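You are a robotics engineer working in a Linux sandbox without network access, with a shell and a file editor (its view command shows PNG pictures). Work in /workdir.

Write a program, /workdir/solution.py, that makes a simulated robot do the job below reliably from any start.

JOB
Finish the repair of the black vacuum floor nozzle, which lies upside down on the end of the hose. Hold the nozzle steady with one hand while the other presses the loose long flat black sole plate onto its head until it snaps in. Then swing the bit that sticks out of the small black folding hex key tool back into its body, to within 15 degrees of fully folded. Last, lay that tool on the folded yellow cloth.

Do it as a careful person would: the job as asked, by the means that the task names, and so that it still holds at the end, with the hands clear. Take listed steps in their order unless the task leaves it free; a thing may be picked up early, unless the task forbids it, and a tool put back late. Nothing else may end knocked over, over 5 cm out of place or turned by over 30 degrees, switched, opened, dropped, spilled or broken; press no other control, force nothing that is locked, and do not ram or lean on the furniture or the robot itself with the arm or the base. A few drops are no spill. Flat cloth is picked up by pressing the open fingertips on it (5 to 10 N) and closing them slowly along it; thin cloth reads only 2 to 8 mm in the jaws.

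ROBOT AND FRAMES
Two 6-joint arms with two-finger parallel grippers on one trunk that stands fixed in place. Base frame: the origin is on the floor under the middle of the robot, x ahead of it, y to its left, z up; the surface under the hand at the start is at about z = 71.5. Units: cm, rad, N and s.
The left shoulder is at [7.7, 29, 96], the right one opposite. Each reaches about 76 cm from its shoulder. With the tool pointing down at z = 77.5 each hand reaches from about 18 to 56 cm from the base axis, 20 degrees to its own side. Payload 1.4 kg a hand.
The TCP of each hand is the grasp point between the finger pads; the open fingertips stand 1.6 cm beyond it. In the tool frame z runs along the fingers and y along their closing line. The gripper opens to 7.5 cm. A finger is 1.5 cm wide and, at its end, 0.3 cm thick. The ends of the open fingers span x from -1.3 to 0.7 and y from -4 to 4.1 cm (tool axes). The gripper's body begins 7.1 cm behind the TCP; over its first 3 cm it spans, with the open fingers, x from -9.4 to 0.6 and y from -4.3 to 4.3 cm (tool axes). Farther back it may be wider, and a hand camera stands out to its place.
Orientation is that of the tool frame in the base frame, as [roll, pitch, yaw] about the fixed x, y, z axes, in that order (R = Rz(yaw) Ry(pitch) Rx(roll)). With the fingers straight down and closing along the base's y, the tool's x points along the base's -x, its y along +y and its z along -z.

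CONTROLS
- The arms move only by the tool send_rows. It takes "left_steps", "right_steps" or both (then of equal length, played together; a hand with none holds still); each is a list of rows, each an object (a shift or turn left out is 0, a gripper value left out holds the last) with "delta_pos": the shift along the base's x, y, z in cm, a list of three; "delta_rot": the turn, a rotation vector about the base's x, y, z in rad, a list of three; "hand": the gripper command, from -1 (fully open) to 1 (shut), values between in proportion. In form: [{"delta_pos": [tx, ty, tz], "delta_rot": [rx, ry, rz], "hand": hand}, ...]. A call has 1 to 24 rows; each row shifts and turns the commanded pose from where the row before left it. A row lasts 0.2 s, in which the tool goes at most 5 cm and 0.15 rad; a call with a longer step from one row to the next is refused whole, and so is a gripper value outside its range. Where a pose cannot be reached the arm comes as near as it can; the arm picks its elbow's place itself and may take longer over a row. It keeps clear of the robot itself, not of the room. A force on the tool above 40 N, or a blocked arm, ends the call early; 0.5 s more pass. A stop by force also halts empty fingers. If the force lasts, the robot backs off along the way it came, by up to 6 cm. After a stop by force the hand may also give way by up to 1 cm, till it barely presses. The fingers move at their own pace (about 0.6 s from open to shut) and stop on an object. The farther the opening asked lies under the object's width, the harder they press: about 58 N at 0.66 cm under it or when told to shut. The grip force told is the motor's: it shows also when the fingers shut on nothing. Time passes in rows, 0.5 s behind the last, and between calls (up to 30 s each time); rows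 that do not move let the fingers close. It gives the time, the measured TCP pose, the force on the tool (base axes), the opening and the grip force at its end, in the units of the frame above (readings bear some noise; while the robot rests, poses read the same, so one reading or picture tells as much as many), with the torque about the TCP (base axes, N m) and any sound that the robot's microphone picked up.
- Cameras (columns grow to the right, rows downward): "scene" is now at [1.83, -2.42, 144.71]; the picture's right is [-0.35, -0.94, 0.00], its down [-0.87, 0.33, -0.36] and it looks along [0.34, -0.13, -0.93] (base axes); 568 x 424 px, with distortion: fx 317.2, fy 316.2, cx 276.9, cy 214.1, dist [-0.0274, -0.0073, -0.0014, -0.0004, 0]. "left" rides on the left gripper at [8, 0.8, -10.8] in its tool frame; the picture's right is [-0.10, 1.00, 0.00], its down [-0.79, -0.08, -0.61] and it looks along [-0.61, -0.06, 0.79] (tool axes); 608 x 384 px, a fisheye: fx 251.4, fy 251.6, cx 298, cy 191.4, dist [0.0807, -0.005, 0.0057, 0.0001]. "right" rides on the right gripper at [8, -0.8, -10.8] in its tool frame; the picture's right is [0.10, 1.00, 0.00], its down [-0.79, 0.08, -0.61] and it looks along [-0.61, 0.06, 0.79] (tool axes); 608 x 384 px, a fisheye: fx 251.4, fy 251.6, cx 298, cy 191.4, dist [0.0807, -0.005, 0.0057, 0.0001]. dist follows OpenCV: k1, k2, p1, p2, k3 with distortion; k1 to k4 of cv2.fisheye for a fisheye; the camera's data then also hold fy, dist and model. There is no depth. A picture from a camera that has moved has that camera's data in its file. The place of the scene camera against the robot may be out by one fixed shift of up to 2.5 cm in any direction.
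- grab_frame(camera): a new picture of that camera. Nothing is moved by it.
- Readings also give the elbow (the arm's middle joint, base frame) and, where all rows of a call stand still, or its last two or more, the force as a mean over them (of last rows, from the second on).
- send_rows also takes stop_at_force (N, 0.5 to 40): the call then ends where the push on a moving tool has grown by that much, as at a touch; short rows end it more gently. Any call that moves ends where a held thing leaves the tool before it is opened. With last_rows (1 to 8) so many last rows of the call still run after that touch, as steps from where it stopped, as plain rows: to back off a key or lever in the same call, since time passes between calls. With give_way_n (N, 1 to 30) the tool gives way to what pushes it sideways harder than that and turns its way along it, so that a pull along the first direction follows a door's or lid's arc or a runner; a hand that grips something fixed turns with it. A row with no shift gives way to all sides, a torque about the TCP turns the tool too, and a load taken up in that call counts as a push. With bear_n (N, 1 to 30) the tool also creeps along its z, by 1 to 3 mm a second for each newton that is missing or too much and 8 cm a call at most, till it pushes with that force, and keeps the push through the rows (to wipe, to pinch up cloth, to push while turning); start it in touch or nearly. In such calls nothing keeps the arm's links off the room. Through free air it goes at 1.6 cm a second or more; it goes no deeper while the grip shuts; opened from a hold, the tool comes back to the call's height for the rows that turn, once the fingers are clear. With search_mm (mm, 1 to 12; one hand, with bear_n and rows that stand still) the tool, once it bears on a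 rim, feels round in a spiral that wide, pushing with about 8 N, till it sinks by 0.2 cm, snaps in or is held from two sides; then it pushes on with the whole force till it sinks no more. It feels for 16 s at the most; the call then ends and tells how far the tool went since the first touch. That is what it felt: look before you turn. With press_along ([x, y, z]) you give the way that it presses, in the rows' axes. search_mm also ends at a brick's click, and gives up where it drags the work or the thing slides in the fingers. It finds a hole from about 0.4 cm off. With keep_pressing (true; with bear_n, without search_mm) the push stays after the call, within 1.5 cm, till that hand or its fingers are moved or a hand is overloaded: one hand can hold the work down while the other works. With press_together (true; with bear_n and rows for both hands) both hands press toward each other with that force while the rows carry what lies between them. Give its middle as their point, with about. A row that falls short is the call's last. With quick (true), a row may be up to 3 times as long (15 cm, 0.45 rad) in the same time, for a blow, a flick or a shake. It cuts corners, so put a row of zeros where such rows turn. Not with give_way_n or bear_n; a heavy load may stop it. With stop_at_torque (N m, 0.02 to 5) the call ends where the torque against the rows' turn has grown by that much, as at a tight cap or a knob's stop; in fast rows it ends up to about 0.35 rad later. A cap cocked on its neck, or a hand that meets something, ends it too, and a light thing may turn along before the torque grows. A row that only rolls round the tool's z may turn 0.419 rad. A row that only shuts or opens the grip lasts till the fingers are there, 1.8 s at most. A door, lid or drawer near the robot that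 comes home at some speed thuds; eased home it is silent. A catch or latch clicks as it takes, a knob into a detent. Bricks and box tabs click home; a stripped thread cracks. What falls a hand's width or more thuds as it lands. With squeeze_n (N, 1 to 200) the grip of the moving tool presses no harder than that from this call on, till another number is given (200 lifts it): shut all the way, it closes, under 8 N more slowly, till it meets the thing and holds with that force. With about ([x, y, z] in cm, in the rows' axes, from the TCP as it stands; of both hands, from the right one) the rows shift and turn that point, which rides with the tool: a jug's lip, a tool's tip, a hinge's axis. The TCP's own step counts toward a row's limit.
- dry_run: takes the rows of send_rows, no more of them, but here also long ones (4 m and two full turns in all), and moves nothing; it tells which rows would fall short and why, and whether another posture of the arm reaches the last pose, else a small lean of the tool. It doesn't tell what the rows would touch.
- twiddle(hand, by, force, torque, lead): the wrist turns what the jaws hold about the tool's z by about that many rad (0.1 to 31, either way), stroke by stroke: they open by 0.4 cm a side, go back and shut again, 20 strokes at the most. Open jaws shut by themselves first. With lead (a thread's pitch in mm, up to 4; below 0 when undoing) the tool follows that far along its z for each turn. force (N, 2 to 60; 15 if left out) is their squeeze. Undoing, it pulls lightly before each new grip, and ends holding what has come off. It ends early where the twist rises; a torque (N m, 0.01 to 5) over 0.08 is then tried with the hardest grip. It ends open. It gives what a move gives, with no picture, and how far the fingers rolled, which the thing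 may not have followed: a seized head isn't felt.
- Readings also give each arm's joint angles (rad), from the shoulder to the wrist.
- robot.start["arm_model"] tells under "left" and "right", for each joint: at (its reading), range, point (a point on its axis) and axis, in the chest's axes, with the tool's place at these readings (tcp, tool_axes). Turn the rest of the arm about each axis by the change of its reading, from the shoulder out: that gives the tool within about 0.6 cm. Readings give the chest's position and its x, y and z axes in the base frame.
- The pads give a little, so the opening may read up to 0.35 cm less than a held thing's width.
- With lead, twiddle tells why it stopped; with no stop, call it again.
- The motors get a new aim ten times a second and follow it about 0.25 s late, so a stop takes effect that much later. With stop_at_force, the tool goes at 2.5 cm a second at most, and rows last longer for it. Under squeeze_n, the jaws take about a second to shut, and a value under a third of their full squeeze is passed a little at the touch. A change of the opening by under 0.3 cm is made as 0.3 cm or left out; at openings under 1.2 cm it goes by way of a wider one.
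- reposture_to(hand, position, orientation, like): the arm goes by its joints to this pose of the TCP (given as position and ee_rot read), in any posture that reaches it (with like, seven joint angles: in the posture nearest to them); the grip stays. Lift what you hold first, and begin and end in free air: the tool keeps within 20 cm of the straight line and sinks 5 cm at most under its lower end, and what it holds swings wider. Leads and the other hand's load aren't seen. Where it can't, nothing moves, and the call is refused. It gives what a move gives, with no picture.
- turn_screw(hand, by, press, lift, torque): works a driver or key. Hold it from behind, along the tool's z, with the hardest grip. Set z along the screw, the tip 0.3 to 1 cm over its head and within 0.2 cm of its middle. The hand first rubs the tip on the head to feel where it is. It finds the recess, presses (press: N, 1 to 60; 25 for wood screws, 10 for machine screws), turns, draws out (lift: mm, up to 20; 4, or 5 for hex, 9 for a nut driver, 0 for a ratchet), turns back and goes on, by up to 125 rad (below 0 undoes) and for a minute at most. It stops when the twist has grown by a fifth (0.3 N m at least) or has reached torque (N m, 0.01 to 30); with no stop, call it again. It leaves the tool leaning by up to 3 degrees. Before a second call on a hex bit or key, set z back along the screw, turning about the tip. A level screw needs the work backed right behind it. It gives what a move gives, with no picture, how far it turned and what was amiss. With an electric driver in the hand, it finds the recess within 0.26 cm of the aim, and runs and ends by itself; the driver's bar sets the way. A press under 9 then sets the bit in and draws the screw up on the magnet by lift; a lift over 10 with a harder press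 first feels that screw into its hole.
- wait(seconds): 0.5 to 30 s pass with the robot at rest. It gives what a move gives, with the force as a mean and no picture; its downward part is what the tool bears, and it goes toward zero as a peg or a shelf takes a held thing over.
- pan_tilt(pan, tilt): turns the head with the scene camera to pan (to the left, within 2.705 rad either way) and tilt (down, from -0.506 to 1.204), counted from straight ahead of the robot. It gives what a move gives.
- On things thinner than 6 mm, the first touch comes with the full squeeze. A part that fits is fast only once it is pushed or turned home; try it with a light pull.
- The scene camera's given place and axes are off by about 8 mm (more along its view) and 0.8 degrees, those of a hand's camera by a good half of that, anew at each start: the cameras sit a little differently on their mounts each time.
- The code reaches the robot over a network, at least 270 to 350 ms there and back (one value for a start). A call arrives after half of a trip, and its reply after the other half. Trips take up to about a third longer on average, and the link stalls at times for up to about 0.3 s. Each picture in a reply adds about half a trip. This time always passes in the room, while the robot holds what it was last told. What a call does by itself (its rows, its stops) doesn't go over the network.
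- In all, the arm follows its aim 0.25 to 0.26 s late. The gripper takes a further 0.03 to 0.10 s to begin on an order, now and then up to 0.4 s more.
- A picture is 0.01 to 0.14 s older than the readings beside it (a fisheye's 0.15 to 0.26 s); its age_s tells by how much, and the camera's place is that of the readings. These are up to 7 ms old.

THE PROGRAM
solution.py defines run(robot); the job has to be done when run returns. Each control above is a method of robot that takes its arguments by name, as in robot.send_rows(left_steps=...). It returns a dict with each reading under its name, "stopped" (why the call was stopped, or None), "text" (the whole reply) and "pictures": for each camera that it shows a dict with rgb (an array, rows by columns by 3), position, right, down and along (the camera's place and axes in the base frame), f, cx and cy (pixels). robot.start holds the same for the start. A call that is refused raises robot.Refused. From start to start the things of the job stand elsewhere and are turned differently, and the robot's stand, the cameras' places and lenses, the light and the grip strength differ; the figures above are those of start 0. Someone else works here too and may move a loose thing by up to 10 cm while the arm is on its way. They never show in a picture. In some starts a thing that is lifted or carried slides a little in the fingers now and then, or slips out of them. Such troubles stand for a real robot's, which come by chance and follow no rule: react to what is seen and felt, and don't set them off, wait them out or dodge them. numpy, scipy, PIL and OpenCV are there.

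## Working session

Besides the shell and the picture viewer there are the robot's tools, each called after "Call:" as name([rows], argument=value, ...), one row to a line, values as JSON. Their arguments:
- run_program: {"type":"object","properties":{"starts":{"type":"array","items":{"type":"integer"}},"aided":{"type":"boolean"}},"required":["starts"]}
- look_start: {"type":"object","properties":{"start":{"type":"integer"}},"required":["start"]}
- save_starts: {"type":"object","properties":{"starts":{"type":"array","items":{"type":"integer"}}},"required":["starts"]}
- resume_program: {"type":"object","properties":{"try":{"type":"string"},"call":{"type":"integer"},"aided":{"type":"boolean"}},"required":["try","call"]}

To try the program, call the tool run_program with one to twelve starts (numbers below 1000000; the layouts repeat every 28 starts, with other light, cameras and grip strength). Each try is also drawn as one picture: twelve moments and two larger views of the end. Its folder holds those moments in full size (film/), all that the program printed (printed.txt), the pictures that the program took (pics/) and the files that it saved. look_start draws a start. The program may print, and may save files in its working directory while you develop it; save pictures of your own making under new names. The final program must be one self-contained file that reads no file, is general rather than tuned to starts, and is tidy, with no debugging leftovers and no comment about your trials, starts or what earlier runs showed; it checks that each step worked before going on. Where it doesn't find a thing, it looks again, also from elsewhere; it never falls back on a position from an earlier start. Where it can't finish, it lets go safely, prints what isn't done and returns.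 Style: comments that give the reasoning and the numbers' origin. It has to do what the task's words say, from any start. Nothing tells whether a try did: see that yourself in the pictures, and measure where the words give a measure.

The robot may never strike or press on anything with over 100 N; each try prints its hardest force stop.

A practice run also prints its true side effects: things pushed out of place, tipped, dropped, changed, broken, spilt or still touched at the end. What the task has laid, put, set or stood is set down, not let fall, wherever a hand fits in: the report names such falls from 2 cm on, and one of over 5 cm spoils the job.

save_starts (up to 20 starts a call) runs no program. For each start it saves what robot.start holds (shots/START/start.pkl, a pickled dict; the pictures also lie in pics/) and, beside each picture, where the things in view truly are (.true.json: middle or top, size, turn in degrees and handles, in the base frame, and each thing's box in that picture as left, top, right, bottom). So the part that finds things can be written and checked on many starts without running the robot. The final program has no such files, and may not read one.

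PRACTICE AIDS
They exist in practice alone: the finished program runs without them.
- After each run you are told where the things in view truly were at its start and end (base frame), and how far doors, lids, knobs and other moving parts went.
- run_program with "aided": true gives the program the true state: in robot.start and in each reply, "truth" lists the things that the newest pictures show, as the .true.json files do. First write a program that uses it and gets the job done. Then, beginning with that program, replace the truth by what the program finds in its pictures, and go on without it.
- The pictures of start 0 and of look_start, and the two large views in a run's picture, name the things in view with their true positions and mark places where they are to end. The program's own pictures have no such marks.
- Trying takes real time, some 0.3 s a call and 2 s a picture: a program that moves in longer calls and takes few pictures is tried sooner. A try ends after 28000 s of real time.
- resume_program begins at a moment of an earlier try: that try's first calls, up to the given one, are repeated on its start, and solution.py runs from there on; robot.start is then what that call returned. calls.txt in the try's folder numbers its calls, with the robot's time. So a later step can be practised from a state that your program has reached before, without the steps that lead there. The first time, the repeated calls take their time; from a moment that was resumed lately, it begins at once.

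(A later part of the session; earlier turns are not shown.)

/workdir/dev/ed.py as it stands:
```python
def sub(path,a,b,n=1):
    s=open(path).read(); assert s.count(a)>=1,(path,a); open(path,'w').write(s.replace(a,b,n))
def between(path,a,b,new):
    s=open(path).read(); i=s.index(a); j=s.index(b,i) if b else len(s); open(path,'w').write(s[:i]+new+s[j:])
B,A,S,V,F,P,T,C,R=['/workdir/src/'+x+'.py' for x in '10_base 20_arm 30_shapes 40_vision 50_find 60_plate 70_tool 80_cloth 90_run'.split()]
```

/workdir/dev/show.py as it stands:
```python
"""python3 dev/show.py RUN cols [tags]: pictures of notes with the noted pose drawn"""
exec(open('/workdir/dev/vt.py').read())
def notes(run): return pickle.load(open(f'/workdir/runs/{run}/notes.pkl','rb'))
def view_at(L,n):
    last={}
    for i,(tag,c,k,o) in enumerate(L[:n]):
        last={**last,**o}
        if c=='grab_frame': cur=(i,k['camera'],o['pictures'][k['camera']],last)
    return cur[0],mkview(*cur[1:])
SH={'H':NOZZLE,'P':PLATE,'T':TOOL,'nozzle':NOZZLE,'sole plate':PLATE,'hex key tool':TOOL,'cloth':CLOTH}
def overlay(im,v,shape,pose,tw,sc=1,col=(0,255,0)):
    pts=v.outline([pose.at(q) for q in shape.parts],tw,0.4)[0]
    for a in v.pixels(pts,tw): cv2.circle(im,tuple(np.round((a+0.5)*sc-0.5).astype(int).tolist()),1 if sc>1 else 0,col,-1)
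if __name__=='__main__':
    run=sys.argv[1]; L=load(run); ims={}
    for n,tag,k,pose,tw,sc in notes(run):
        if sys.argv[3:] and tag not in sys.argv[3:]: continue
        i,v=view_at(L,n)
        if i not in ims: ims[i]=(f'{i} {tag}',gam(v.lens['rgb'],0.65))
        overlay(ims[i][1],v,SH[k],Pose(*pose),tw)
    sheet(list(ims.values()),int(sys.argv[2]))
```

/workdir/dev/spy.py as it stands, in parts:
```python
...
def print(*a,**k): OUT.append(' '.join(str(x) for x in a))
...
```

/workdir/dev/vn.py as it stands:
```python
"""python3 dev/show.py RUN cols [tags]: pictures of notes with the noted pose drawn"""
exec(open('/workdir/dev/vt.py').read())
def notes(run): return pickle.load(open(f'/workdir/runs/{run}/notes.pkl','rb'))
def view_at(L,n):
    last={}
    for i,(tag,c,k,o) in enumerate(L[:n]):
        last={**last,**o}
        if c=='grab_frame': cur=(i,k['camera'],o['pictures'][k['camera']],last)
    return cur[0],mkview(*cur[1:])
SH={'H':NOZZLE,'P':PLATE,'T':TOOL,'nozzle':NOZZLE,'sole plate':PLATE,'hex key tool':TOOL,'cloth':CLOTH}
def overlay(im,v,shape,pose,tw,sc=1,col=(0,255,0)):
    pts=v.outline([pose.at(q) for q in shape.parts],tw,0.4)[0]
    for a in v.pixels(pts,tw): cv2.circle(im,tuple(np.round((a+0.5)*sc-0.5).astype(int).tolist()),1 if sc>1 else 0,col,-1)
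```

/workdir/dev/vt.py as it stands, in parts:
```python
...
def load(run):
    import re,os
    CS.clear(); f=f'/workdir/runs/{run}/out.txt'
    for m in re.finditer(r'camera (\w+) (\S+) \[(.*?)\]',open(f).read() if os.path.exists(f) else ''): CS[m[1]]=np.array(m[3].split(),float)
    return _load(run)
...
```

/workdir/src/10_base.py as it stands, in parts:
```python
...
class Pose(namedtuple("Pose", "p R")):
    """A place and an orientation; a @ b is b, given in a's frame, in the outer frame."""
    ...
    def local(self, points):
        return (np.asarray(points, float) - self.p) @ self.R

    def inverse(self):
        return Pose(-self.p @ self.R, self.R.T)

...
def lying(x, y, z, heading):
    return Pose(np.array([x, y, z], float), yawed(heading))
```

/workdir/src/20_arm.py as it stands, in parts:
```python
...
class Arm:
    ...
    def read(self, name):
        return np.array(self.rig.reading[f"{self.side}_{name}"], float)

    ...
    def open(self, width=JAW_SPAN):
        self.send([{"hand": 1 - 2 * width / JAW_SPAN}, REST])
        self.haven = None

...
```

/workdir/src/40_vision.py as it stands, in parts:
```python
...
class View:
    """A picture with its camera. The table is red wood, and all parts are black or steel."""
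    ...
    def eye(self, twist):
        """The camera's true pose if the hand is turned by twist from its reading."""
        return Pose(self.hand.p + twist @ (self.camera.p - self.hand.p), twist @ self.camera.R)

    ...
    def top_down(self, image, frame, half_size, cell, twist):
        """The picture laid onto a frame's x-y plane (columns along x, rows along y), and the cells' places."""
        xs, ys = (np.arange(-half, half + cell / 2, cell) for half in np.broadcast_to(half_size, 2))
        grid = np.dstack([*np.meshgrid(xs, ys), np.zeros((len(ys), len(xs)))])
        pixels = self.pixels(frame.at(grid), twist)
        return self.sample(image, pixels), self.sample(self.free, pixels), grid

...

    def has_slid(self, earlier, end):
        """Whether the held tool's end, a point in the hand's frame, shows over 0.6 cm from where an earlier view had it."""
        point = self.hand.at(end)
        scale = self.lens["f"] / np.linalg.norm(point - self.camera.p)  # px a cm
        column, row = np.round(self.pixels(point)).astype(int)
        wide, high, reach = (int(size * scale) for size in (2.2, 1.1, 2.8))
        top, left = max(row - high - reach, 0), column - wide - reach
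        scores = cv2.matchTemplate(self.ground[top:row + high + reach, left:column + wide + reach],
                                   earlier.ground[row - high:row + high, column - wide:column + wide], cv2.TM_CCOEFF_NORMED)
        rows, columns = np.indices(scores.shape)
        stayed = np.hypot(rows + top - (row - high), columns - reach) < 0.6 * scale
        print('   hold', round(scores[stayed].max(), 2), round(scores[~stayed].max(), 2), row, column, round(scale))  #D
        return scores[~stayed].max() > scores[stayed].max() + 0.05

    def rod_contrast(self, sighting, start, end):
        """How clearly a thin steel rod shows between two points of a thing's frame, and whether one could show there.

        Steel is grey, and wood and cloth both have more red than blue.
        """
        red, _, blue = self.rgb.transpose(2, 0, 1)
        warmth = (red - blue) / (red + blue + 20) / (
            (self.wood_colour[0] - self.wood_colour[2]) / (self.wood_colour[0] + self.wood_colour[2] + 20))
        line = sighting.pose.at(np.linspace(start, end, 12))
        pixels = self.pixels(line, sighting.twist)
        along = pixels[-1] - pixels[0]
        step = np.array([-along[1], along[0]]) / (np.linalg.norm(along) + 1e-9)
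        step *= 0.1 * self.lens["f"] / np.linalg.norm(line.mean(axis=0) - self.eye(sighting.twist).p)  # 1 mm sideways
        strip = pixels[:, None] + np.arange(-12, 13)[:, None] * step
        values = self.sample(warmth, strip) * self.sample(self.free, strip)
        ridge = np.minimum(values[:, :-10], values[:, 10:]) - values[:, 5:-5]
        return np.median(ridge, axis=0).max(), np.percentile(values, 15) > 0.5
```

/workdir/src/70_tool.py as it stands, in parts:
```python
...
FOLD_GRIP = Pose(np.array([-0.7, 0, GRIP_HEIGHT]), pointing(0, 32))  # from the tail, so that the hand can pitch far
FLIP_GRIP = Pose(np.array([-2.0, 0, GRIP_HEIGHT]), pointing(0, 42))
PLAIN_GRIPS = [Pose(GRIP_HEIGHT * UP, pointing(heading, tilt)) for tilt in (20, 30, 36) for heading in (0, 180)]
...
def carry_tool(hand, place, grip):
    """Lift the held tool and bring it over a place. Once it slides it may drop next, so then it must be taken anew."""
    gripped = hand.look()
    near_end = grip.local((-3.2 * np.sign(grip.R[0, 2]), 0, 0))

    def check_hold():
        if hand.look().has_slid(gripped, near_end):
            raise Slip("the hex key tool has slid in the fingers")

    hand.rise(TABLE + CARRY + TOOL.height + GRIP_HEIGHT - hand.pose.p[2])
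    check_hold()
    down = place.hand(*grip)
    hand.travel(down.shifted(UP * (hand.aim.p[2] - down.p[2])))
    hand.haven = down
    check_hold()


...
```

Call:
run_program(starts=[0,2,5,12,16,21], aided=true)

```text
start 0: the program ran to its end; ended at 39 s after 22 calls; force stops 0; side effects: none; picture: runs/059_start0/film.png
truly, at the start (base frame, cm): vacuum floor nozzle middle [35.5, -1.5, 73.5], turned 150.0 degrees; nozzle head middle [38.4, 7.6, 72.8], turned to 0.0 degrees (shut -14.0, open 14.0); fold-out cross-head bit middle [53.7, -2.4, 72.5], turned to 178.0 degrees (shut 0.0, open 180.0); folding hex key tool middle [55.8, -7.2, 72.6], turned 26.0 degrees; folded cleaning cloth middle [50.0, -24.0, 72.5], turned -90.0 degrees; vacuum hose handle middle [33.4, -19.9, 73.4], turned 150.0 degrees; near nozzle wheel middle [32.9, 2.7, 74.4], turned to 0.0 degrees (shut 0.0, open 360.0); nozzle sole plate middle [39.0, 20.1, 72.0], turned -90.0 degrees; far nozzle wheel middle [41.7, 1.0, 74.4], turned to 0.0 degrees (shut 0.0, open 360.0); hand vacuum switch middle [58.9, 25.0, 86.4], turned to -11.0 degrees (shut -11.0, open 11.0); hand vacuum dust cup middle [50.4, 25.8, 76.8], turned -95.0 degrees; dust cup release button middle [58.8, 22.4, 82.6], slid to -0.0 (shut 0.0, open 0.3); fan speed knob middle [53.0, 39.4, 97.5], turned to 0.0 degrees (shut 0.0, open 100.0); clear-handled screwdriver middle [46.8, 31.1, 72.0], turned -99.0 degrees; steel parts dish middle [65.0, -32.5, 72.3], turned -86.0 degrees; fan front grille middle [54.5, 45.2, 87.0], turned -91.0 degrees
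truly, at the end (base frame, cm): vacuum floor nozzle middle [35.5, -1.5, 73.5], turned 150.0 degrees; nozzle head middle [38.4, 7.6, 72.8], turned to 0.0 degrees (shut -14.0, open 14.0); fold-out cross-head bit middle [53.7, -2.4, 72.5], turned to 178.0 degrees (shut 0.0, open 180.0); folding hex key tool middle [55.8, -7.2, 72.6], turned 26.0 degrees; folded cleaning cloth middle [50.0, -24.0, 72.5], turned -90.0 degrees; fan speed knob middle [53.0, 39.4, 97.5], turned to 0.0 degrees (shut 0.0, open 100.0); fan front grille middle [54.5, 45.2, 87.0], turned -91.0 degrees; black dusting brush attachment middle [43.2, 49.9, 73.4], turned -86.0 degrees; clear-handled screwdriver middle [46.8, 31.1, 72.0], turned -99.0 degrees; black-handled paint brush middle [46.0, 43.7, 72.1], turned -89.0 degrees; vacuum hose handle middle [33.4, -19.9, 73.4], turned 150.0 degrees; fan rotor middle [58.6, 45.2, 87.0], turned to -0.0 degrees (shut 0.0, open 360.0); nozzle sole plate middle [39.0, 20.1, 72.0], turned -90.0 degrees; yellow desk fan middle [60.2, 45.2, 86.2], turned -91.0 degrees; hand vacuum dust cup middle [50.4, 25.8, 76.8], turned -95.0 degrees; hand vacuum switch middle [58.9, 25.0, 86.4], turned to -11.0 degrees (shut -11.0, open 11.0)
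truly, parts that move: nozzle head turns from -14 (shut) to 14 (open) degrees: 0 at the start, 0 to 0 on the way, 0 at the end; fold-out cross-head bit turns from 0 (shut) to 180 (open) degrees: 178 at the start, 178 to 178 on the way, 178 at the end; near nozzle wheel turns from 0 (shut) to 360 (open) degrees: 0 at the start, 0 to 0 on the way, 0 at the end; far nozzle wheel turns from 0 (shut) to 360 (open) degrees: 0 at the start, 0 to 0 on the way, 0 at the end; hand vacuum switch turns from -11 (shut) to 11 (open) degrees: -11 at the start, -11 to -11 on the way, -11 at the end; dust cup release button slides from 0 (shut) to 3 (open) mm: -0 at the start, -0 to -0 on the way, -0 at the end; fan speed knob turns from 0 (shut) to 100 (open) degrees: 0 at the start, 0 to 0 on the way, 0 at the end; fan rotor turns from 0 (shut) to 360 (open) degrees: -0 at the start, -0 to -0 on the way, -0 at the end

start 2: the program ran to its end; ended at 35 s after 20 calls; force stops 0; side effects: none; picture: runs/059_start2/film.png
truly, at the start (base frame, cm): vacuum floor nozzle middle [48.8, -1.5, 73.5], turned 105.0 degrees; nozzle head middle [57.2, 2.9, 72.8], turned to 0.0 degrees (shut -14.0, open 14.0); folding hex key tool middle [61.7, -16.6, 72.6], turned -175.0 degrees; folded cleaning cloth middle [43.1, -27.6, 72.5], turned -135.0 degrees; vacuum hose handle middle [34.3, -13.0, 73.4], turned 105.0 degrees; steel parts dish middle [47.7, -44.2, 72.3], turned -131.0 degrees; far nozzle wheel middle [54.9, -4.0, 74.4], turned to 0.0 degrees (shut 0.0, open 360.0); near nozzle wheel middle [49.9, 3.4, 74.4], turned to 0.0 degrees (shut 0.0, open 360.0)
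truly, at the end (base frame, cm): vacuum floor nozzle middle [48.8, -1.5, 73.5], turned 105.0 degrees; nozzle head middle [57.2, 2.9, 72.8], turned to 0.0 degrees (shut -14.0, open 14.0); fold-out cross-head bit middle [61.9, -21.8, 72.5], turned to 178.0 degrees (shut 0.0, open 180.0); folding hex key tool middle [61.7, -16.6, 72.6], turned -175.0 degrees; folded cleaning cloth middle [43.1, -27.6, 72.5], turned -135.0 degrees; steel parts dish middle [47.7, -44.2, 72.3], turned -131.0 degrees; vacuum hose handle middle [34.3, -13.0, 73.4], turned 105.0 degrees
truly, parts that move: nozzle head turns from -14 (shut) to 14 (open) degrees: 0 at the start, 0 to 0 on the way, 0 at the end; far nozzle wheel turns from 0 (shut) to 360 (open) degrees: 0 at the start, 0 to 0 on the way, 0 at the end; near nozzle wheel turns from 0 (shut) to 360 (open) degrees: 0 at the start, 0 to 0 on the way, 0 at the end; fold-out cross-head bit turns from 0 (shut) to 180 (open) degrees: 178 at the start, 178 to 178 on the way, 178 at the end; hand vacuum switch turns from -11 (shut) to 11 (open) degrees: -11 at the start, -11 to -11 on the way, -11 at the end; three millimetre hex key turns from 0 (shut) to 180 (open) degrees: 0 at the start, 0 to 0 on the way, 0 at the end; two millimetre hex key turns from 0 (shut) to 180 (open) degrees: 0 at the start, 0 to 0 on the way, 0 at the end; six millimetre hex key turns from 0 (shut) to 180 (open) degrees: 0 at the start, 0 to 0 on the way, 0 at the end

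start 5: the program ran to its end; ended at 38 s after 22 calls; force stops 0; side effects: none; picture: runs/059_start5/film.png
truly, at the start (base frame, cm): vacuum floor nozzle middle [45.2, 2.1, 73.5], turned 105.0 degrees; nozzle head middle [53.7, 6.5, 72.8], turned to 0.0 degrees (shut -14.0, open 14.0); fold-out cross-head bit middle [58.7, -17.9, 72.5], turned to 178.0 degrees (shut 0.0, open 180.0); folding hex key tool middle [56.2, -13.2, 72.6], turned -150.0 degrees; folded cleaning cloth middle [39.6, -24.0, 72.5], turned -135.0 degrees; steel parts dish middle [44.2, -40.7, 72.3], turned -131.0 degrees; vacuum hose handle middle [30.8, -9.4, 73.4], turned 105.0 degrees; grit crumb middle [55.8, -28.4, 71.8], turned 16.0 degrees; plastic chip middle [15.2, -22.7, 71.6], turned -165.0 degrees; grit crumb middle [56.5, -31.7, 71.8], turned -154.0 degrees; grit crumb middle [57.5, -30.7, 71.8], turned 5.0 degrees; six millimetre hex key middle [54.7, -11.7, 72.7], turned to 0.0 degrees (shut 0.0, open 180.0); grit crumb middle [59.2, -28.7, 71.8], turned -118.0 degrees; five millimetre hex key middle [55.4, -11.3, 72.7], turned to 0.0 degrees (shut 0.0, open 180.0); four millimetre hex key middle [56.0, -11.0, 72.7], turned to 0.0 degrees (shut 0.0, open 180.0); far nozzle wheel middle [51.4, -0.5, 74.4], turned to 0.0 degrees (shut 0.0, open 360.0)
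truly, at the end (base frame, cm): vacuum floor nozzle middle [45.2, 2.1, 73.5], turned 105.0 degrees; nozzle head middle [53.7, 6.5, 72.8], turned to 0.0 degrees (shut -14.0, open 14.0); fold-out cross-head bit middle [58.7, -17.9, 72.5], turned to 178.0 degrees (shut 0.0, open 180.0); folding hex key tool middle [56.2, -13.2, 72.6], turned -150.0 degrees; folded cleaning cloth middle [39.6, -24.0, 72.5], turned -135.0 degrees; steel parts dish middle [44.2, -40.7, 72.3], turned -131.0 degrees; plastic chip middle [15.2, -22.7, 71.6], turned -165.0 degrees; grit crumb middle [56.5, -31.7, 71.8], turned -154.0 degrees; grit crumb middle [55.8, -28.4, 71.8], turned 16.0 degrees; grit crumb middle [57.5, -30.7, 71.8], turned 5.0 degrees; vacuum hose handle middle [30.8, -9.4, 73.4], turned 105.0 degrees; grit crumb middle [59.2, -28.7, 71.8], turned -118.0 degrees
truly, parts that move: nozzle head turns from -14 (shut) to 14 (open) degrees: 0 at the start, 0 to 0 on the way, 0 at the end; fold-out cross-head bit turns from 0 (shut) to 180 (open) degrees: 178 at the start, 178 to 178 on the way, 178 at the end; six millimetre hex key turns from 0 (shut) to 180 (open) degrees: 0 at the start, 0 to 0 on the way, 0 at the end; five millimetre hex key turns from 0 (shut) to 180 (open) degrees: 0 at the start, 0 to 0 on the way, 0 at the end; four millimetre hex key turns from 0 (shut) to 180 (open) degrees: 0 at the start, 0 to 0 on the way, 0 at the end; far nozzle wheel turns from 0 (shut) to 360 (open) degrees: 0 at the start, 0 to 0 on the way, 0 at the end; near nozzle wheel turns from 0 (shut) to 360 (open) degrees: 0 at the start, 0 to 0 on the way, 0 at the end; two millimetre hex key turns from 0 (shut) to 180 (open) degrees: 0 at the start, 0 to 0 on the way, 0 at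 the end

start 12: the program ran to its end; ended at 184 s after 127 calls; force stops 0; side effects: none; picture: runs/059_start12/film.png
truly, at the start (base frame, cm): vacuum floor nozzle middle [48.8, -1.5, 73.5], turned 105.0 degrees; nozzle head middle [57.2, 2.9, 72.8], turned to 0.0 degrees (shut -14.0, open 14.0); folding hex key tool middle [59.4, -23.6, 72.6], turned 164.0 degrees; folded cleaning cloth middle [43.1, -27.6, 72.5], turned -135.0 degrees; vacuum hose handle middle [34.3, -13.0, 73.4], turned 105.0 degrees; steel parts dish middle [47.7, -44.2, 72.3], turned -131.0 degrees; six millimetre hex key middle [59.4, -21.5, 72.7], turned to 0.0 degrees (shut 0.0, open 180.0); five millimetre hex key middle [60.3, -21.7, 72.7], turned to 0.0 degrees (shut 0.0, open 180.0); far nozzle wheel middle [54.9, -4.0, 74.4], turned to 0.0 degrees (shut 0.0, open 360.0)
truly, at the end (base frame, cm): vacuum floor nozzle middle [48.8, -1.5, 73.5], turned 105.0 degrees; nozzle head middle [57.2, 2.9, 72.8], turned to 0.0 degrees (shut -14.0, open 14.0); folding hex key tool middle [57.8, -23.3, 72.6], turned 165.0 degrees; folded cleaning cloth middle [42.9, -27.7, 72.5], turned -136.0 degrees; steel parts dish middle [47.7, -44.2, 72.3], turned -131.0 degrees; vacuum hose handle middle [34.3, -13.0, 73.4], turned 105.0 degrees; six millimetre hex key middle [57.8, -21.1, 72.7], turned to 2.2 degrees (shut 0.0, open 180.0); five millimetre hex key middle [58.7, -21.4, 72.7], turned to 2.7 degrees (shut 0.0, open 180.0)
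truly, parts that move: nozzle head turns from -14 (shut) to 14 (open) degrees: 0 at the start, 0 to 0 on the way, 0 at the end; six millimetre hex key turns from 0 (shut) to 180 (open) degrees: 0 at the start, 0 to 2.2 on the way, 2.2 at the end; five millimetre hex key turns from 0 (shut) to 180 (open) degrees: 0 at the start, 0 to 2.7 on the way, 2.7 at the end; far nozzle wheel turns from 0 (shut) to 360 (open) degrees: 0 at the start, 0 to 0 on the way, 0 at the end; near nozzle wheel turns from 0 (shut) to 360 (open) degrees: 0 at the start, 0 to 0 on the way, 0 at the end; hand vacuum switch turns from -11 (shut) to 11 (open) degrees: -11 at the start, -11 to -11 on the way, -11 at the end; fold-out cross-head bit turns from 0 (shut) to 180 (open) degrees: 178 at the start, 171.7 to 178 on the way, 171.7 at the end; three millimetre hex key turns from 0 (shut) to 180 (open) degrees: 0 at the start, 0 to 1.7 on the way, 1.7 at the end

start 16: the program ran to its end; ended at 173 s after 127 calls; force stops 0; side effects: none; picture: runs/059_start16/film.png
truly, at the start (base frame, cm): vacuum floor nozzle middle [41.7, -1.5, 73.5], turned 105.0 degrees; nozzle head middle [50.2, 2.9, 72.8], turned to 0.0 degrees (shut -14.0, open 14.0); fold-out cross-head bit middle [54.2, -17.3, 72.5], turned to 178.0 degrees (shut 0.0, open 180.0); folding hex key tool middle [59.4, -16.9, 72.6], turned 97.0 degrees; folded cleaning cloth middle [36.1, -27.6, 72.5], turned -135.0 degrees; vacuum hose handle middle [27.3, -13.0, 73.4], turned 105.0 degrees; far nozzle wheel middle [47.9, -4.0, 74.4], turned to 0.0 degrees (shut 0.0, open 360.0); near nozzle wheel middle [42.9, 3.4, 74.4], turned to 0.0 degrees (shut 0.0, open 360.0); steel parts dish middle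 [40.7, -44.2, 72.3], turned -131.0 degrees; black hand vacuum plug middle [67.5, -32.2, 73.4], turned 110.0 degrees
truly, at the end (base frame, cm): vacuum floor nozzle middle [41.7, -1.5, 73.5], turned 105.0 degrees; nozzle head middle [50.2, 2.9, 72.8], turned to 0.0 degrees (shut -14.0, open 14.0); fold-out cross-head bit middle [51.7, -17.6, 72.3], turned to 171.6 degrees (shut 0.0, open 180.0); folding hex key tool middle [56.9, -17.1, 72.6], turned 98.0 degrees; folded cleaning cloth middle [36.1, -27.6, 72.5], turned -135.0 degrees; steel parts dish middle [40.7, -44.2, 72.3], turned -131.0 degrees; vacuum hose handle middle [27.3, -13.0, 73.4], turned 105.0 degrees
truly, parts that move: nozzle head turns from -14 (shut) to 14 (open) degrees: 0 at the start, 0 to 0 on the way, 0 at the end; fold-out cross-head bit turns from 0 (shut) to 180 (open) degrees: 178 at the start, 171.6 to 178.2 on the way, 171.6 at the end; far nozzle wheel turns from 0 (shut) to 360 (open) degrees: 0 at the start, 0 to 0 on the way, 0 at the end; near nozzle wheel turns from 0 (shut) to 360 (open) degrees: 0 at the start, 0 to 0 on the way, 0 at the end; hand vacuum switch turns from -11 (shut) to 11 (open) degrees: -11 at the start, -11 to -11 on the way, -11 at the end; two millimetre hex key turns from 0 (shut) to 180 (open) degrees: 0 at the start, 0 to 2 on the way, 2 at the end; three millimetre hex key turns from 0 (shut) to 180 (open) degrees: 0 at the start, 0 to 2.1 on the way, 2.1 at the end; five millimetre hex key turns from 0 (shut) to 180 (open) degrees: 0 at the start, 0 to 2.3 on the way, 2.3 at the end

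start 21: the program ran to its end; ended at 118 s after 88 calls; force stops 0; side effects: folding hex key tool was let fall 3 cm into its place; picture: runs/059_start21/film.png
truly, at the start (base frame, cm): vacuum floor nozzle middle [45.2, -5.0, 73.5], turned 105.0 degrees; nozzle head middle [53.7, -0.6, 72.8], turned to 0.0 degrees (shut -14.0, open 14.0); fold-out cross-head bit middle [57.7, -25.9, 72.5], turned to 178.0 degrees (shut 0.0, open 180.0); folding hex key tool middle [52.7, -24.1, 72.6], turned -108.0 degrees; folded cleaning cloth middle [39.6, -31.1, 72.5], turned -135.0 degrees; near nozzle wheel middle [46.4, -0.2, 74.4], turned to 0.0 degrees (shut 0.0, open 360.0); vacuum hose handle middle [30.8, -16.5, 73.4], turned 105.0 degrees; far nozzle wheel middle [51.4, -7.5, 74.4], turned to 0.0 degrees (shut 0.0, open 360.0); plastic chip middle [15.2, -29.7, 71.6], turned -165.0 degrees; nozzle sole plate middle [63.0, 7.8, 72.0], turned -135.0 degrees; six millimetre hex key middle [50.5, -24.1, 72.7], turned to 0.0 degrees (shut 0.0, open 180.0); five millimetre hex key middle [50.8, -23.2, 72.7], turned to 0.0 degrees (shut 0.0, open 180.0); steel parts dish middle [44.2, -47.7, 72.3], turned -131.0 degrees; hand vacuum dust cup middle [75.1, 3.8, 76.8], turned -140.0 degrees
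truly, at the end (base frame, cm): vacuum floor nozzle middle [45.2, -5.0, 73.5], turned 105.0 degrees; nozzle head middle [53.7, -0.6, 72.8], turned to 0.0 degrees (shut -14.0, open 14.0); fold-out cross-head bit middle [55.3, -26.0, 72.3], turned to 172.3 degrees (shut 0.0, open 180.0); folding hex key tool middle [50.2, -24.9, 72.6], turned -100.0 degrees; folded cleaning cloth middle [39.4, -31.3, 72.5], turned -135.0 degrees; two millimetre hex key middle [52.4, -24.4, 72.6], turned to 3.9 degrees (shut 0.0, open 180.0); three millimetre hex key middle [52.1, -26.2, 72.6], turned to 2.3 degrees (shut 0.0, open 180.0); five millimetre hex key middle [48.1, -24.3, 72.6], turned to 4.2 degrees (shut 0.0, open 180.0); four millimetre hex key middle [48.2, -23.7, 72.6], turned to 6.3 degrees (shut 0.0, open 180.0); six millimetre hex key middle [48.0, -25.2, 72.7], turned to 1.8 degrees (shut 0.0, open 180.0); grit crumb middle [57.8, -34.0, 71.7], turned 153.0 degrees; grit crumb middle [55.8, -35.5, 71.8], turned 16.0 degrees; grit crumb middle [54.5, -37.1, 71.7], turned -117.0 degrees; grit crumb middle [59.2, -35.8, 71.8], turned -118.0 degrees; grit crumb middle [57.5, -37.8, 71.8], turned 5.0 degrees; grit crumb middle [56.5, -38.7, 71.8], turned -154.0 degrees
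truly, parts that move: nozzle head turns from -14 (shut) to 14 (open) degrees: 0 at the start, 0 to 0 on the way, 0 at the end; fold-out cross-head bit turns from 0 (shut) to 180 (open) degrees: 178 at the start, 171.7 to 178 on the way, 172.3 at the end; near nozzle wheel turns from 0 (shut) to 360 (open) degrees: 0 at the start, 0 to 0 on the way, 0 at the end; far nozzle wheel turns from 0 (shut) to 360 (open) degrees: 0 at the start, 0 to 0 on the way, 0 at the end; six millimetre hex key turns from 0 (shut) to 180 (open) degrees: 0 at the start, 0 to 1.8 on the way, 1.8 at the end; five millimetre hex key turns from 0 (shut) to 180 (open) degrees: 0 at the start, 0 to 4.2 on the way, 4.2 at the end; hand vacuum switch turns from -11 (shut) to 11 (open) degrees: -11 at the start, -11 to -11 on the way, -11 at the end; four millimetre hex key turns from 0 (shut) to 180 (open) degrees: 0 at the start, 0 to 6.3 on the way, 6.3 at the end
Traceback (most recent call last):
  File "solution.py", line 1410, in run
    try: (globals().get('dev_run') or _run)(Spy(robot))
         ~~~~~~~~~~~~~~~~~~~~~~~~~~~~~~~~~~^^^^^^^^^^^^
  File "solution.py", line 1427, in dev_run
    hand.rise(4.3); snap('neg',g,0); hand.go(down,step=1)
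                                     ~~~~~~~^^^^^^^^^^^^^
  File "solution.py", line 222, in go
    self.follow([pose], **options)
    ~~~~~~~~~~~^^^^^^^^^^^^^^^^^^^
  File "solution.py", line 219, in follow
    self.send(rows + [REST] * rest, **options)
    ~~~~~~~~~^^^^^^^^^^^^^^^^^^^^^^^^^^^^^^^^^
  File "solution.py", line 210, in send
    raise (Slip if "left the tool" in reason else Trouble)(reason)
<run_path>.Slip: stopped in row 1 (right hand): the held thing left the tool; the commanded pose is now the measured one
```

```bash
cd /workdir; cat > /tmp/h4.py <<'E'
exec(open('/workdir/dev/vn.py').read())
P=pickle.load(open('/workdir/dev/holdset.pkl','rb'))
def mk(x): return View(x[0],x[1],Pose(*x[2]),4.05)
def grip_of(pt):
    for g in [FOLD_GRIP,FLIP_GRIP]+PLAIN_GRIPS:
        if np.linalg.norm(g.local((-3.2*np.sign(g.R[0,2]),0,0))-pt)<0.01 and np.sign(g.R[0,2])>0: return g
cases=[(f'{p[0][4:]} {p[2]}',0,grip_of(p[4]),*map(mk,p[3])) for p in P]
for f in sorted(glob.glob('/workdir/runs/059_*/set.pkl')):
    for kind,g,d,lens,sh,hand,w,rel,tilt in pickle.load(open(f,'rb')):
        v=mk((lens,sh,hand))
        if kind=='ref': ref=v; r0=rel
        else: cases.append((f.split('/')[-2][4:]+f' {rel-r0}',d,Pose(*g),ref,v))
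def face(v,g,sink,mode):
    img=np.log(v.rgb[...,1]+5) if mode[0]=='g' else np.log(v.rgb[...,2]+5)
    fr=(v.hand@g.inverse())@lying(0,0,0.4-sink,0)
    a,free,_=v.top_down(img,fr,(4.5,mode[1]),0.1,np.eye(3))
    return a-cv2.GaussianBlur(a,(0,0),mode[2]) if mode[2] else a
sinks=np.arange(0,2.3,0.2)
def slid(ref,v,g,mode):
    a=face(ref,g,0,mode)[:,4:-4]
    return np.array([cv2.matchTemplate(face(v,g,s,mode),a,cv2.TM_CCOEFF_NORMED).max() for s in sinks])
if __name__=='__main__':
  for mode in (('g',1.4,0),('g',2.0,0),('g',2.0,8),('b',1.4,0),('b',2.0,0),('b',2.0,8),('b',1.4,8),('b',2.0,4)):
    neg=[];pos=[]
    for name,d,g,a,b in cases:
        s=slid(a,b,g,mode); m=s[sinks>0.9].max()-s[sinks<0.5].max()
        (pos if d else neg).append((round(float(m),2),round(float(sinks[s.argmax()]),1),round(float(s.max()),2),d,name))
    print(mode); print('  neg',sorted(neg,reverse=True)[:4]); print('  pos',[x[:4] for x in sorted(pos)])
E
python3 /tmp/h4.py
```

```text
('g', 1.4, 0)
  neg [(0.25, 1.6, 0.4, 0, 'start4013 178'), (-0.09, 0.0, 0.43, 0, 'start4003 288'), (-0.16, 0.0, 0.1, 0, 'start4022 213'), (-0.16, 0.0, -0.21, 0, 'start4003 341')]
  pos [(-0.09, 0.6, 0.41, 1.0), (-0.08, 0.4, 0.42, 1.0), (-0.03, 0.0, 0.39, 1.7), (-0.03, 0.0, 0.44, 1.7), (-0.02, 0.6, 0.42, 1.0), (0.05, 1.4, 0.35, 1.0), (0.06, 2.2, 0.37, 1.7), (0.08, 0.8, 0.43, 1.0), (0.1, 2.2, 0.39, 1.7), (0.14, 1.8, 0.31, 1.7), (0.21, 0.8, 0.36, 1.0), (0.31, 1.0, 0.59, 1.0), (0.33, 0.8, 0.53, 1.0), (0.33, 1.4, 0.58, 1.7), (0.49, 1.8, 0.55, 1.7), (0.51, 1.4, 0.73, 1.7)]
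('g', 2.0, 0)
  neg [(0.13, 1.4, 0.28, 0, 'start4013 178'), (-0.06, 0.0, 0.35, 0, 'start4003 288'), (-0.18, 0.6, 0.41, 0, 'start4010 130'), (-0.22, 0.4, 0.6, 0, 'start4001 310')]
  pos [(0.0, 0.6, 0.5, 1.0), (0.02, 0.8, 0.47, 1.0), (0.05, 2.2, 0.38, 1.7), (0.06, 0.8, 0.5, 1.0), (0.06, 1.8, 0.43, 1.7), (0.08, 1.4, 0.39, 1.0), (0.08, 1.8, 0.5, 1.7), (0.13, 2.2, 0.41, 1.7), (0.14, 1.0, 0.47, 1.0), (0.27, 1.0, 0.39, 1.0), (0.28, 1.8, 0.36, 1.7), (0.35, 1.2, 0.61, 1.0), (0.38, 1.4, 0.6, 1.7), (0.39, 1.0, 0.57, 1.0), (0.54, 1.6, 0.73, 1.7), (0.54, 1.8, 0.56, 1.7)]
('g', 2.0, 8)
  neg [(0.09, 1.6, 0.19, 0, 'start4001 260'), (0.06, 1.8, 0.07, 0, 'start4003 341'), (-0.02, 0.2, 0.13, 0, 'start4013 178'), (-0.11, 0.0, 0.32, 0, 'start4020 128')]
  pos [(0.16, 1.2, 0.48, 1.0), (0.18, 1.0, 0.38, 1.0), (0.2, 2.2, 0.38, 1.7), (0.23, 1.0, 0.47, 1.0), (0.25, 1.4, 0.43, 1.0), (0.28, 2.2, 0.42, 1.7), (0.3, 1.8, 0.5, 1.7), (0.44, 1.2, 0.52, 1.0), (0.47, 1.0, 0.54, 1.0), (0.47, 1.8, 0.47, 1.7), (0.47, 1.8, 0.62, 1.7), (0.54, 1.8, 0.55, 1.7), (0.55, 1.0, 0.61, 1.0), (0.59, 1.2, 0.64, 1.0), (0.7, 1.4, 0.61, 1.7), (0.84, 1.6, 0.73, 1.7)]
('b', 1.4, 0)
  neg [(0.19, 1.6, 0.4, 0, 'start4013 178'), (-0.01, 0.2, 0.41, 0, 'start4001 312'), (-0.09, 0.0, 0.44, 0, 'start4003 288'), (-0.21, 0.4, 0.38, 0, 'start4010 130')]
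  pos [(0.05, 1.2, 0.38, 1.0), (0.1, 1.8, 0.43, 1.7), (0.1, 1.8, 0.51, 1.7), (0.11, 1.0, 0.45, 1.0), (0.12, 1.2, 0.43, 1.0), (0.13, 1.4, 0.38, 1.0), (0.13, 2.2, 0.41, 1.7), (0.14, 2.2, 0.47, 1.7), (0.25, 0.8, 0.43, 1.0), (0.33, 0.8, 0.43, 1.0), (0.37, 1.8, 0.38, 1.7), (0.45, 1.0, 0.61, 1.0), (0.46, 1.0, 0.63, 1.0), (0.5, 1.4, 0.6, 1.7), (0.65, 1.4, 0.75, 1.7), (0.69, 1.8, 0.62, 1.7)]
('b', 2.0, 0)
  neg [(0.08, 1.4, 0.28, 0, 'start4013 178'), (-0.03, 0.4, 0.45, 0, 'start4001 312'), (-0.1, 0.0, 0.35, 0, 'start4003 288'), (-0.21, 0.4, 0.41, 0, 'start4010 130')]
  pos [(0.1, 1.0, 0.42, 1.0), (0.12, 2.2, 0.44, 1.7), (0.13, 1.2, 0.47, 1.0), (0.14, 1.0, 0.5, 1.0), (0.15, 1.4, 0.4, 1.0), (0.15, 2.2, 0.42, 1.7), (0.17, 1.8, 0.47, 1.7), (0.19, 1.8, 0.58, 1.7), (0.3, 1.0, 0.46, 1.0), (0.37, 1.0, 0.44, 1.0), (0.47, 1.8, 0.4, 1.7), (0.48, 1.0, 0.63, 1.0), (0.48, 1.0, 0.64, 1.0), (0.53, 1.4, 0.6, 1.7), (0.67, 1.6, 0.75, 1.7), (0.7, 1.8, 0.61, 1.7)]
('b', 2.0, 8)
  neg [(0.14, 1.6, 0.21, 0, 'start4001 260'), (-0.02, 0.6, 0.39, 0, 'start4001 312'), (-0.03, 0.2, 0.17, 0, 'start4013 178'), (-0.12, 0.0, 0.33, 0, 'start4020 128')]
  pos [(0.23, 1.0, 0.38, 1.0), (0.26, 2.2, 0.45, 1.7), (0.28, 1.2, 0.52, 1.0), (0.31, 2.2, 0.46, 1.7), (0.32, 1.8, 0.53, 1.7), (0.33, 1.0, 0.5, 1.0), (0.34, 1.4, 0.47, 1.0), (0.49, 1.2, 0.55, 1.0), (0.52, 1.0, 0.58, 1.0), (0.52, 1.8, 0.66, 1.7), (0.54, 1.8, 0.51, 1.7), (0.55, 1.8, 0.59, 1.7), (0.62, 1.0, 0.65, 1.0), (0.65, 1.2, 0.68, 1.0), (0.73, 1.4, 0.64, 1.7), (0.83, 1.6, 0.76, 1.7)]
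('b', 1.4, 8)
  neg [(0.14, 1.6, 0.22, 0, 'start4001 260'), (0.14, 1.4, 0.25, 0, 'start4013 178'), (0.01, 1.0, 0.34, 0, 'start4001 312'), (-0.05, 0.0, 0.25, 0, 'start4020 128')]
  pos [(0.25, 1.8, 0.49, 1.7), (0.29, 1.2, 0.52, 1.0), (0.32, 2.0, 0.43, 1.0), (0.33, 2.2, 0.51, 1.7), (0.34, 2.2, 0.49, 1.7), (0.35, 1.2, 0.45, 1.0), (0.38, 1.4, 0.49, 1.0), (0.46, 1.0, 0.52, 1.0), (0.46, 1.8, 0.46, 1.7), (0.47, 1.2, 0.53, 1.0), (0.47, 1.8, 0.58, 1.7), (0.5, 1.8, 0.62, 1.7), (0.57, 1.0, 0.6, 1.0), (0.65, 1.2, 0.68, 1.0), (0.72, 1.4, 0.63, 1.7), (0.8, 1.6, 0.76, 1.7)]
('b', 2.0, 4)
  neg [(0.14, 1.6, 0.18, 0, 'start4001 260'), (0.05, 1.2, 0.16, 0, 'start4013 178'), (-0.0, 0.6, 0.33, 0, 'start4001 312'), (-0.1, 0.0, 0.35, 0, 'start4020 128')]
  pos [(0.19, 2.2, 0.41, 1.7), (0.25, 1.0, 0.42, 1.0), (0.26, 1.2, 0.56, 1.0), (0.27, 1.0, 0.5, 1.0), (0.34, 2.2, 0.51, 1.7), (0.35, 1.4, 0.5, 1.0), (0.43, 1.8, 0.59, 1.7), (0.48, 1.8, 0.49, 1.7), (0.51, 1.0, 0.57, 1.0), (0.51, 1.8, 0.53, 1.7), (0.53, 1.2, 0.58, 1.0), (0.55, 1.8, 0.69, 1.7), (0.57, 1.0, 0.64, 1.0), (0.65, 1.2, 0.68, 1.0), (0.69, 1.4, 0.63, 1.7), (0.79, 1.6, 0.75, 1.7)]
```

```bash
cd /workdir; python3 - <<'E'
exec(open('dev/ed.py').read())
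between(V,'    def has_slid(self, earlier, end):','    def rod_contrast(','''    def has_slid(self, earlier, grip):
        """Whether the held tool hangs 1 cm or more lower in the fingers than in an earlier view.

        Steel shows best in blue. Only the fine pattern counts, as the light on it changes when the hand turns.
        """
        def pattern(view, sunk):
            frame = view.hand @ grip.inverse() @ lying(0, 0, 0.4 - sunk, 0)
            shade = np.log(view.top_down(view.rgb[..., 2], frame, (4.5, 2.0), 0.1, np.eye(3))[0] + 5)
            return shade - cv2.GaussianBlur(shade, (0, 0), 8)

        before = pattern(earlier, 0)[:, 4:-4]  # shorter, so that it may have shifted lengthwise a little
        stayed, slid = (max(cv2.matchTemplate(pattern(self, sunk), before, cv2.TM_CCOEFF_NORMED).max() for sunk in depths)
                        for depths in ((0, 0.2, 0.4), np.arange(1, 2.3, 0.2)))
        print('   hold', round(stayed, 2), round(slid, 2))  #D
        return slid > max(stayed + 0.15, 0.3)  # chance matches reach 0.25

''')
sub(T,'''    near_end = grip.local((-3.2 * np.sign(grip.R[0, 2]), 0, 0))
''','',1)
sub(T,'has_slid(gripped, near_end)','has_slid(gripped, grip)',1)
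E
grep -n "def rod_contrast" -B3 -A2 src/40_vision.py; cat dev/calls.py; python3 dev/calls.py 058_start4017 256 282 right "folding hex key tool"; tail -22 runs/058_start4017/out.txt
```

```text
317-        print('   hold', round(stayed, 2), round(slid, 2))  #D
318-        return slid > max(stayed + 0.15, 0.3)  # chance matches reach 0.25
319-
320:    def rod_contrast(self, sighting, start, end):
321-        """How clearly a thin steel rod shows between two points of a thing's frame, and whether one could show there.
322-
"""python3 dev/calls.py RUN from to side [thing ...]"""
exec(open('/workdir/dev/vt.py').read())
L=load(sys.argv[1]); side=sys.argv[4]
for i in range(int(sys.argv[2]),int(sys.argv[3])):
    tag,n,k,o=L[i]
    if side+'_position' not in o: continue
    R=Rotation.from_euler('xyz',o[side+'_ee_rot']).as_matrix()
    ts=[(tru(o,x) or {}) for x in sys.argv[5:]] if 'truth' in o else []
    print(i,tag[:28],np.array(o[side+'_position']),'z',R[:,2],'F',np.array(o[side+'_force']),o[side+'_width'],*[(t.get('centre'),t.get('yaw'),t.get('tilt',t.get('now'))) for t in ts if t])
258 rise<carry_tool [ 43.74 -11.14  74.82] z [-0.16  0.27 -0.95] F [ 4.5  2.2 -4.2] 4.07 ([43.9, -11.8, 73.6], -146.0, 4)
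259 rise<carry_tool [ 43.49 -11.27  77.54] z [-0.16  0.27 -0.95] F [ 0.9 -0.1 -3.9] 4.07 ([43.6, -11.9, 76.3], -146.0, 5)
261 travel<carry_tool [ 38.99 -21.92  78.02] z [ 0.39  0.09 -0.92] F [ 3.   1.5 -3.3] 4.07 ([39.3, -22.4, 76.0], 105.0, 3)
264 settle<poise [ 39.33 -22.85  77.05] z [ 0.44  0.09 -0.9 ] F [0.3 0.2 2.7] 4.03 ([39.8, -23.3, 74.7], 103.0, 5)
265 settle<poise [ 39.35 -22.87  76.46] z [ 0.43  0.09 -0.9 ] F [-2.7  0.2  6.9] 4.03 ([39.8, -23.3, 74.2], 104.0, 5)
266 settle<poise [ 39.35 -22.83  76.33] z [ 0.43  0.09 -0.9 ] F [-1.5 -0.4  8.9] 4.03 ([39.9, -23.3, 74.1], 104.0, 5)
267 settle<poise [ 39.35 -22.85  76.22] z [ 0.42  0.09 -0.9 ] F [-1.6 -0.3 10.2] 4.03 ([39.9, -23.3, 74.1], 104.0, 5)
268 settle<poise [ 39.37 -22.88  76.2 ] z [ 0.42  0.09 -0.9 ] F [-1.7  0.6  9.5] 4.03 ([39.9, -23.3, 74.1], 104.0, 5)
269 settle<poise [ 39.37 -22.89  76.18] z [ 0.42  0.09 -0.9 ] F [-1.2 -0.3  9.9] 4.03 ([39.9, -23.3, 74.0], 104.0, 5)
270 settle<poise [ 39.37 -22.77  76.19] z [ 0.42  0.09 -0.9 ] F [-1.6  0.1  9.2] 4.03 ([39.9, -23.3, 74.1], 104.0, 5)
271 set_down<lay_tool [ 39.36 -22.75  75.84] z [ 0.42  0.09 -0.9 ] F [-3.  -1.4 19.5] 4.03 ([40.0, -23.3, 73.9], 104.0, 5)
272 open<set_down [ 39.61 -22.69  76.53] z [ 0.42  0.1  -0.9 ] F [-0.1  0.5  0.7] 5.96 ([40.1, -23.2, 74.6], 104.0, 1)
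273 put_back<park [ 39.28 -22.58  75.04] z [ 0.49  0.11 -0.87] F [-8.8 -4.5 31.7] 5.92 ([40.2, -23.1, 73.7], 104.0, 1)
274 open<put_back [ 39.66 -22.7   75.99] z [ 0.49  0.11 -0.86] F [-1.1 -0.7  1.9] 6.96 ([40.2, -22.7, 74.1], 104.0, 1)
275 put_back<park [ 39.63 -22.65  75.84] z [ 0.52  0.12 -0.84] F [1.  0.6 5.5] 6.96 ([40.3, -22.7, 73.9], 103.0, 1)
276 put_back<park [ 39.83 -22.41  75.65] z [ 0.43  0.08 -0.9 ] F [-3.  -3.9  8.2] 6.92 ([40.3, -22.7, 74.0], 103.0, 1)
277 open<put_back [ 39.91 -22.43  75.68] z [ 0.43  0.07 -0.9 ] F [-3.4 -2.6  8. ] 7.47 ([40.3, -22.5, 74.0], 103.0, 1)
278 rise<park [ 38.9  -22.29  81.14] z [ 0.39  0.07 -0.92] F [ 1.5 -0.5 -2.8] 7.51 ([40.3, -22.5, 74.6], 103.0, 1)
279 rise<park [ 39.04 -22.21  82.69] z [ 0.4   0.08 -0.91] F [ 0.7 -0.6 -2.6] 7.51 ([40.3, -22.5, 74.6], 103.0, 1)
280 retake_aim<park [ 38.79 -22.3   82.71] z [ 0.39  0.07 -0.92] F [ 0.5  0.  -1.3] 7.51 ([40.3, -22.5, 74.6], 103.0, 1)
281 travel<park [ 27.88 -41.78  95.5 ] z [-0.02  0.   -1.  ] F [ 0.4  0.6 -2.2] 7.51 ([40.3, -22.5, 74.6], 103.0, 1)
   felt [-0.02  0.49  0.01] [-0.8  0.6  1.5]
232 !! ['rise', 'carry_tool'] None stopped in row 3 (right hand): the held thing left the tool; the commanded pose is now the measured one
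laying the tool on the cloth: stopped in row 3 (right hand): the held thing left the tool; the commanded pose is now the measured one
239 scene cloth 0.93 [ 39.5 -22.   73.5] 50.0 tw [0. 0. 0.] err [-1.34 -1.48  0.  ] 5.0
241 scene hex key tool 0.95 [46.13 -9.48 72.27] 123.4 tw [-0.  0.  0.] err [-0.99  1.63 -0.33] 0.4
247 tool hex key tool 0.81 [45.14 -9.47 73.32] 123.2 tw [5.  0.2 1.3] err [-1.53  0.81  0.72] 0.2
   bit [0.03 0.01] (np.True_, np.True_) False
250 near hex key tool 0.73 [ 45.23 -10.27  73.23] 123.1 tw [ 4.6 -2.   1.4] err [-0.82  0.45  0.63] 0.1
   felt [-0.08  0.37 -0.03] [-3.1 -0.3  6.8]
   hold 0.75 0.61 148 315 22
   hold 0.71 0.66 146 313 22
263 cloth cloth 0.50 [ 39.  -23.   73.5] 40.0 tw [2.5 4.4 1.4] err [-0.28 -1.13  0.  ] -5.0
271 setdown TRUE bit 12.3 ([40.0, -23.3, 73.9], 104.0, 5)
laying the tool on the cloth: right hand out of reach, approached as far as the arm can: row 1 (row 1: the arm can't take that pose from this posture; short by 0.0 cm and 0.105 rad)
parking the right hand: right hand out of reach, approached as far as the arm can: row 1 (row 1: the arm can't take that pose from this posture; short by 0.0 cm and 0.105 rad)
275 !! ['put_back', 'park'] None stopped in row 3 (right hand): the force on the tool passed its limit at 40 N (the readings are from after the stop); the commanded pose is now the measured one
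parking the right hand: stopped in row 3 (right hand): the force on the tool passed its limit at 40 N (the readings are from after the stop); the commanded pose is now the measured one
283 scene cloth 0.75 [ 39.5 -21.5  73.5] 40.0 tw [0. 0. 0.] err [-1.03 -1.5   0.  ] -4.0
285 scene hex key tool 0.90 [ 41.96 -21.89  72.67] 14.1 tw [0. 0. 0.] err [-1.76 -0.22 -1.93] 1.1
291 tool hex key tool 0.74 [ 40.45 -21.64  76.01] 14.2 tw [-0.6  2.8  1.9] err [-0.34 -0.81  1.41] 1.2
   bit [-0.03  0.02] (np.True_, np.True_) False
Done: the sole plate is snapped in, and the folded tool lies on the cloth.
```

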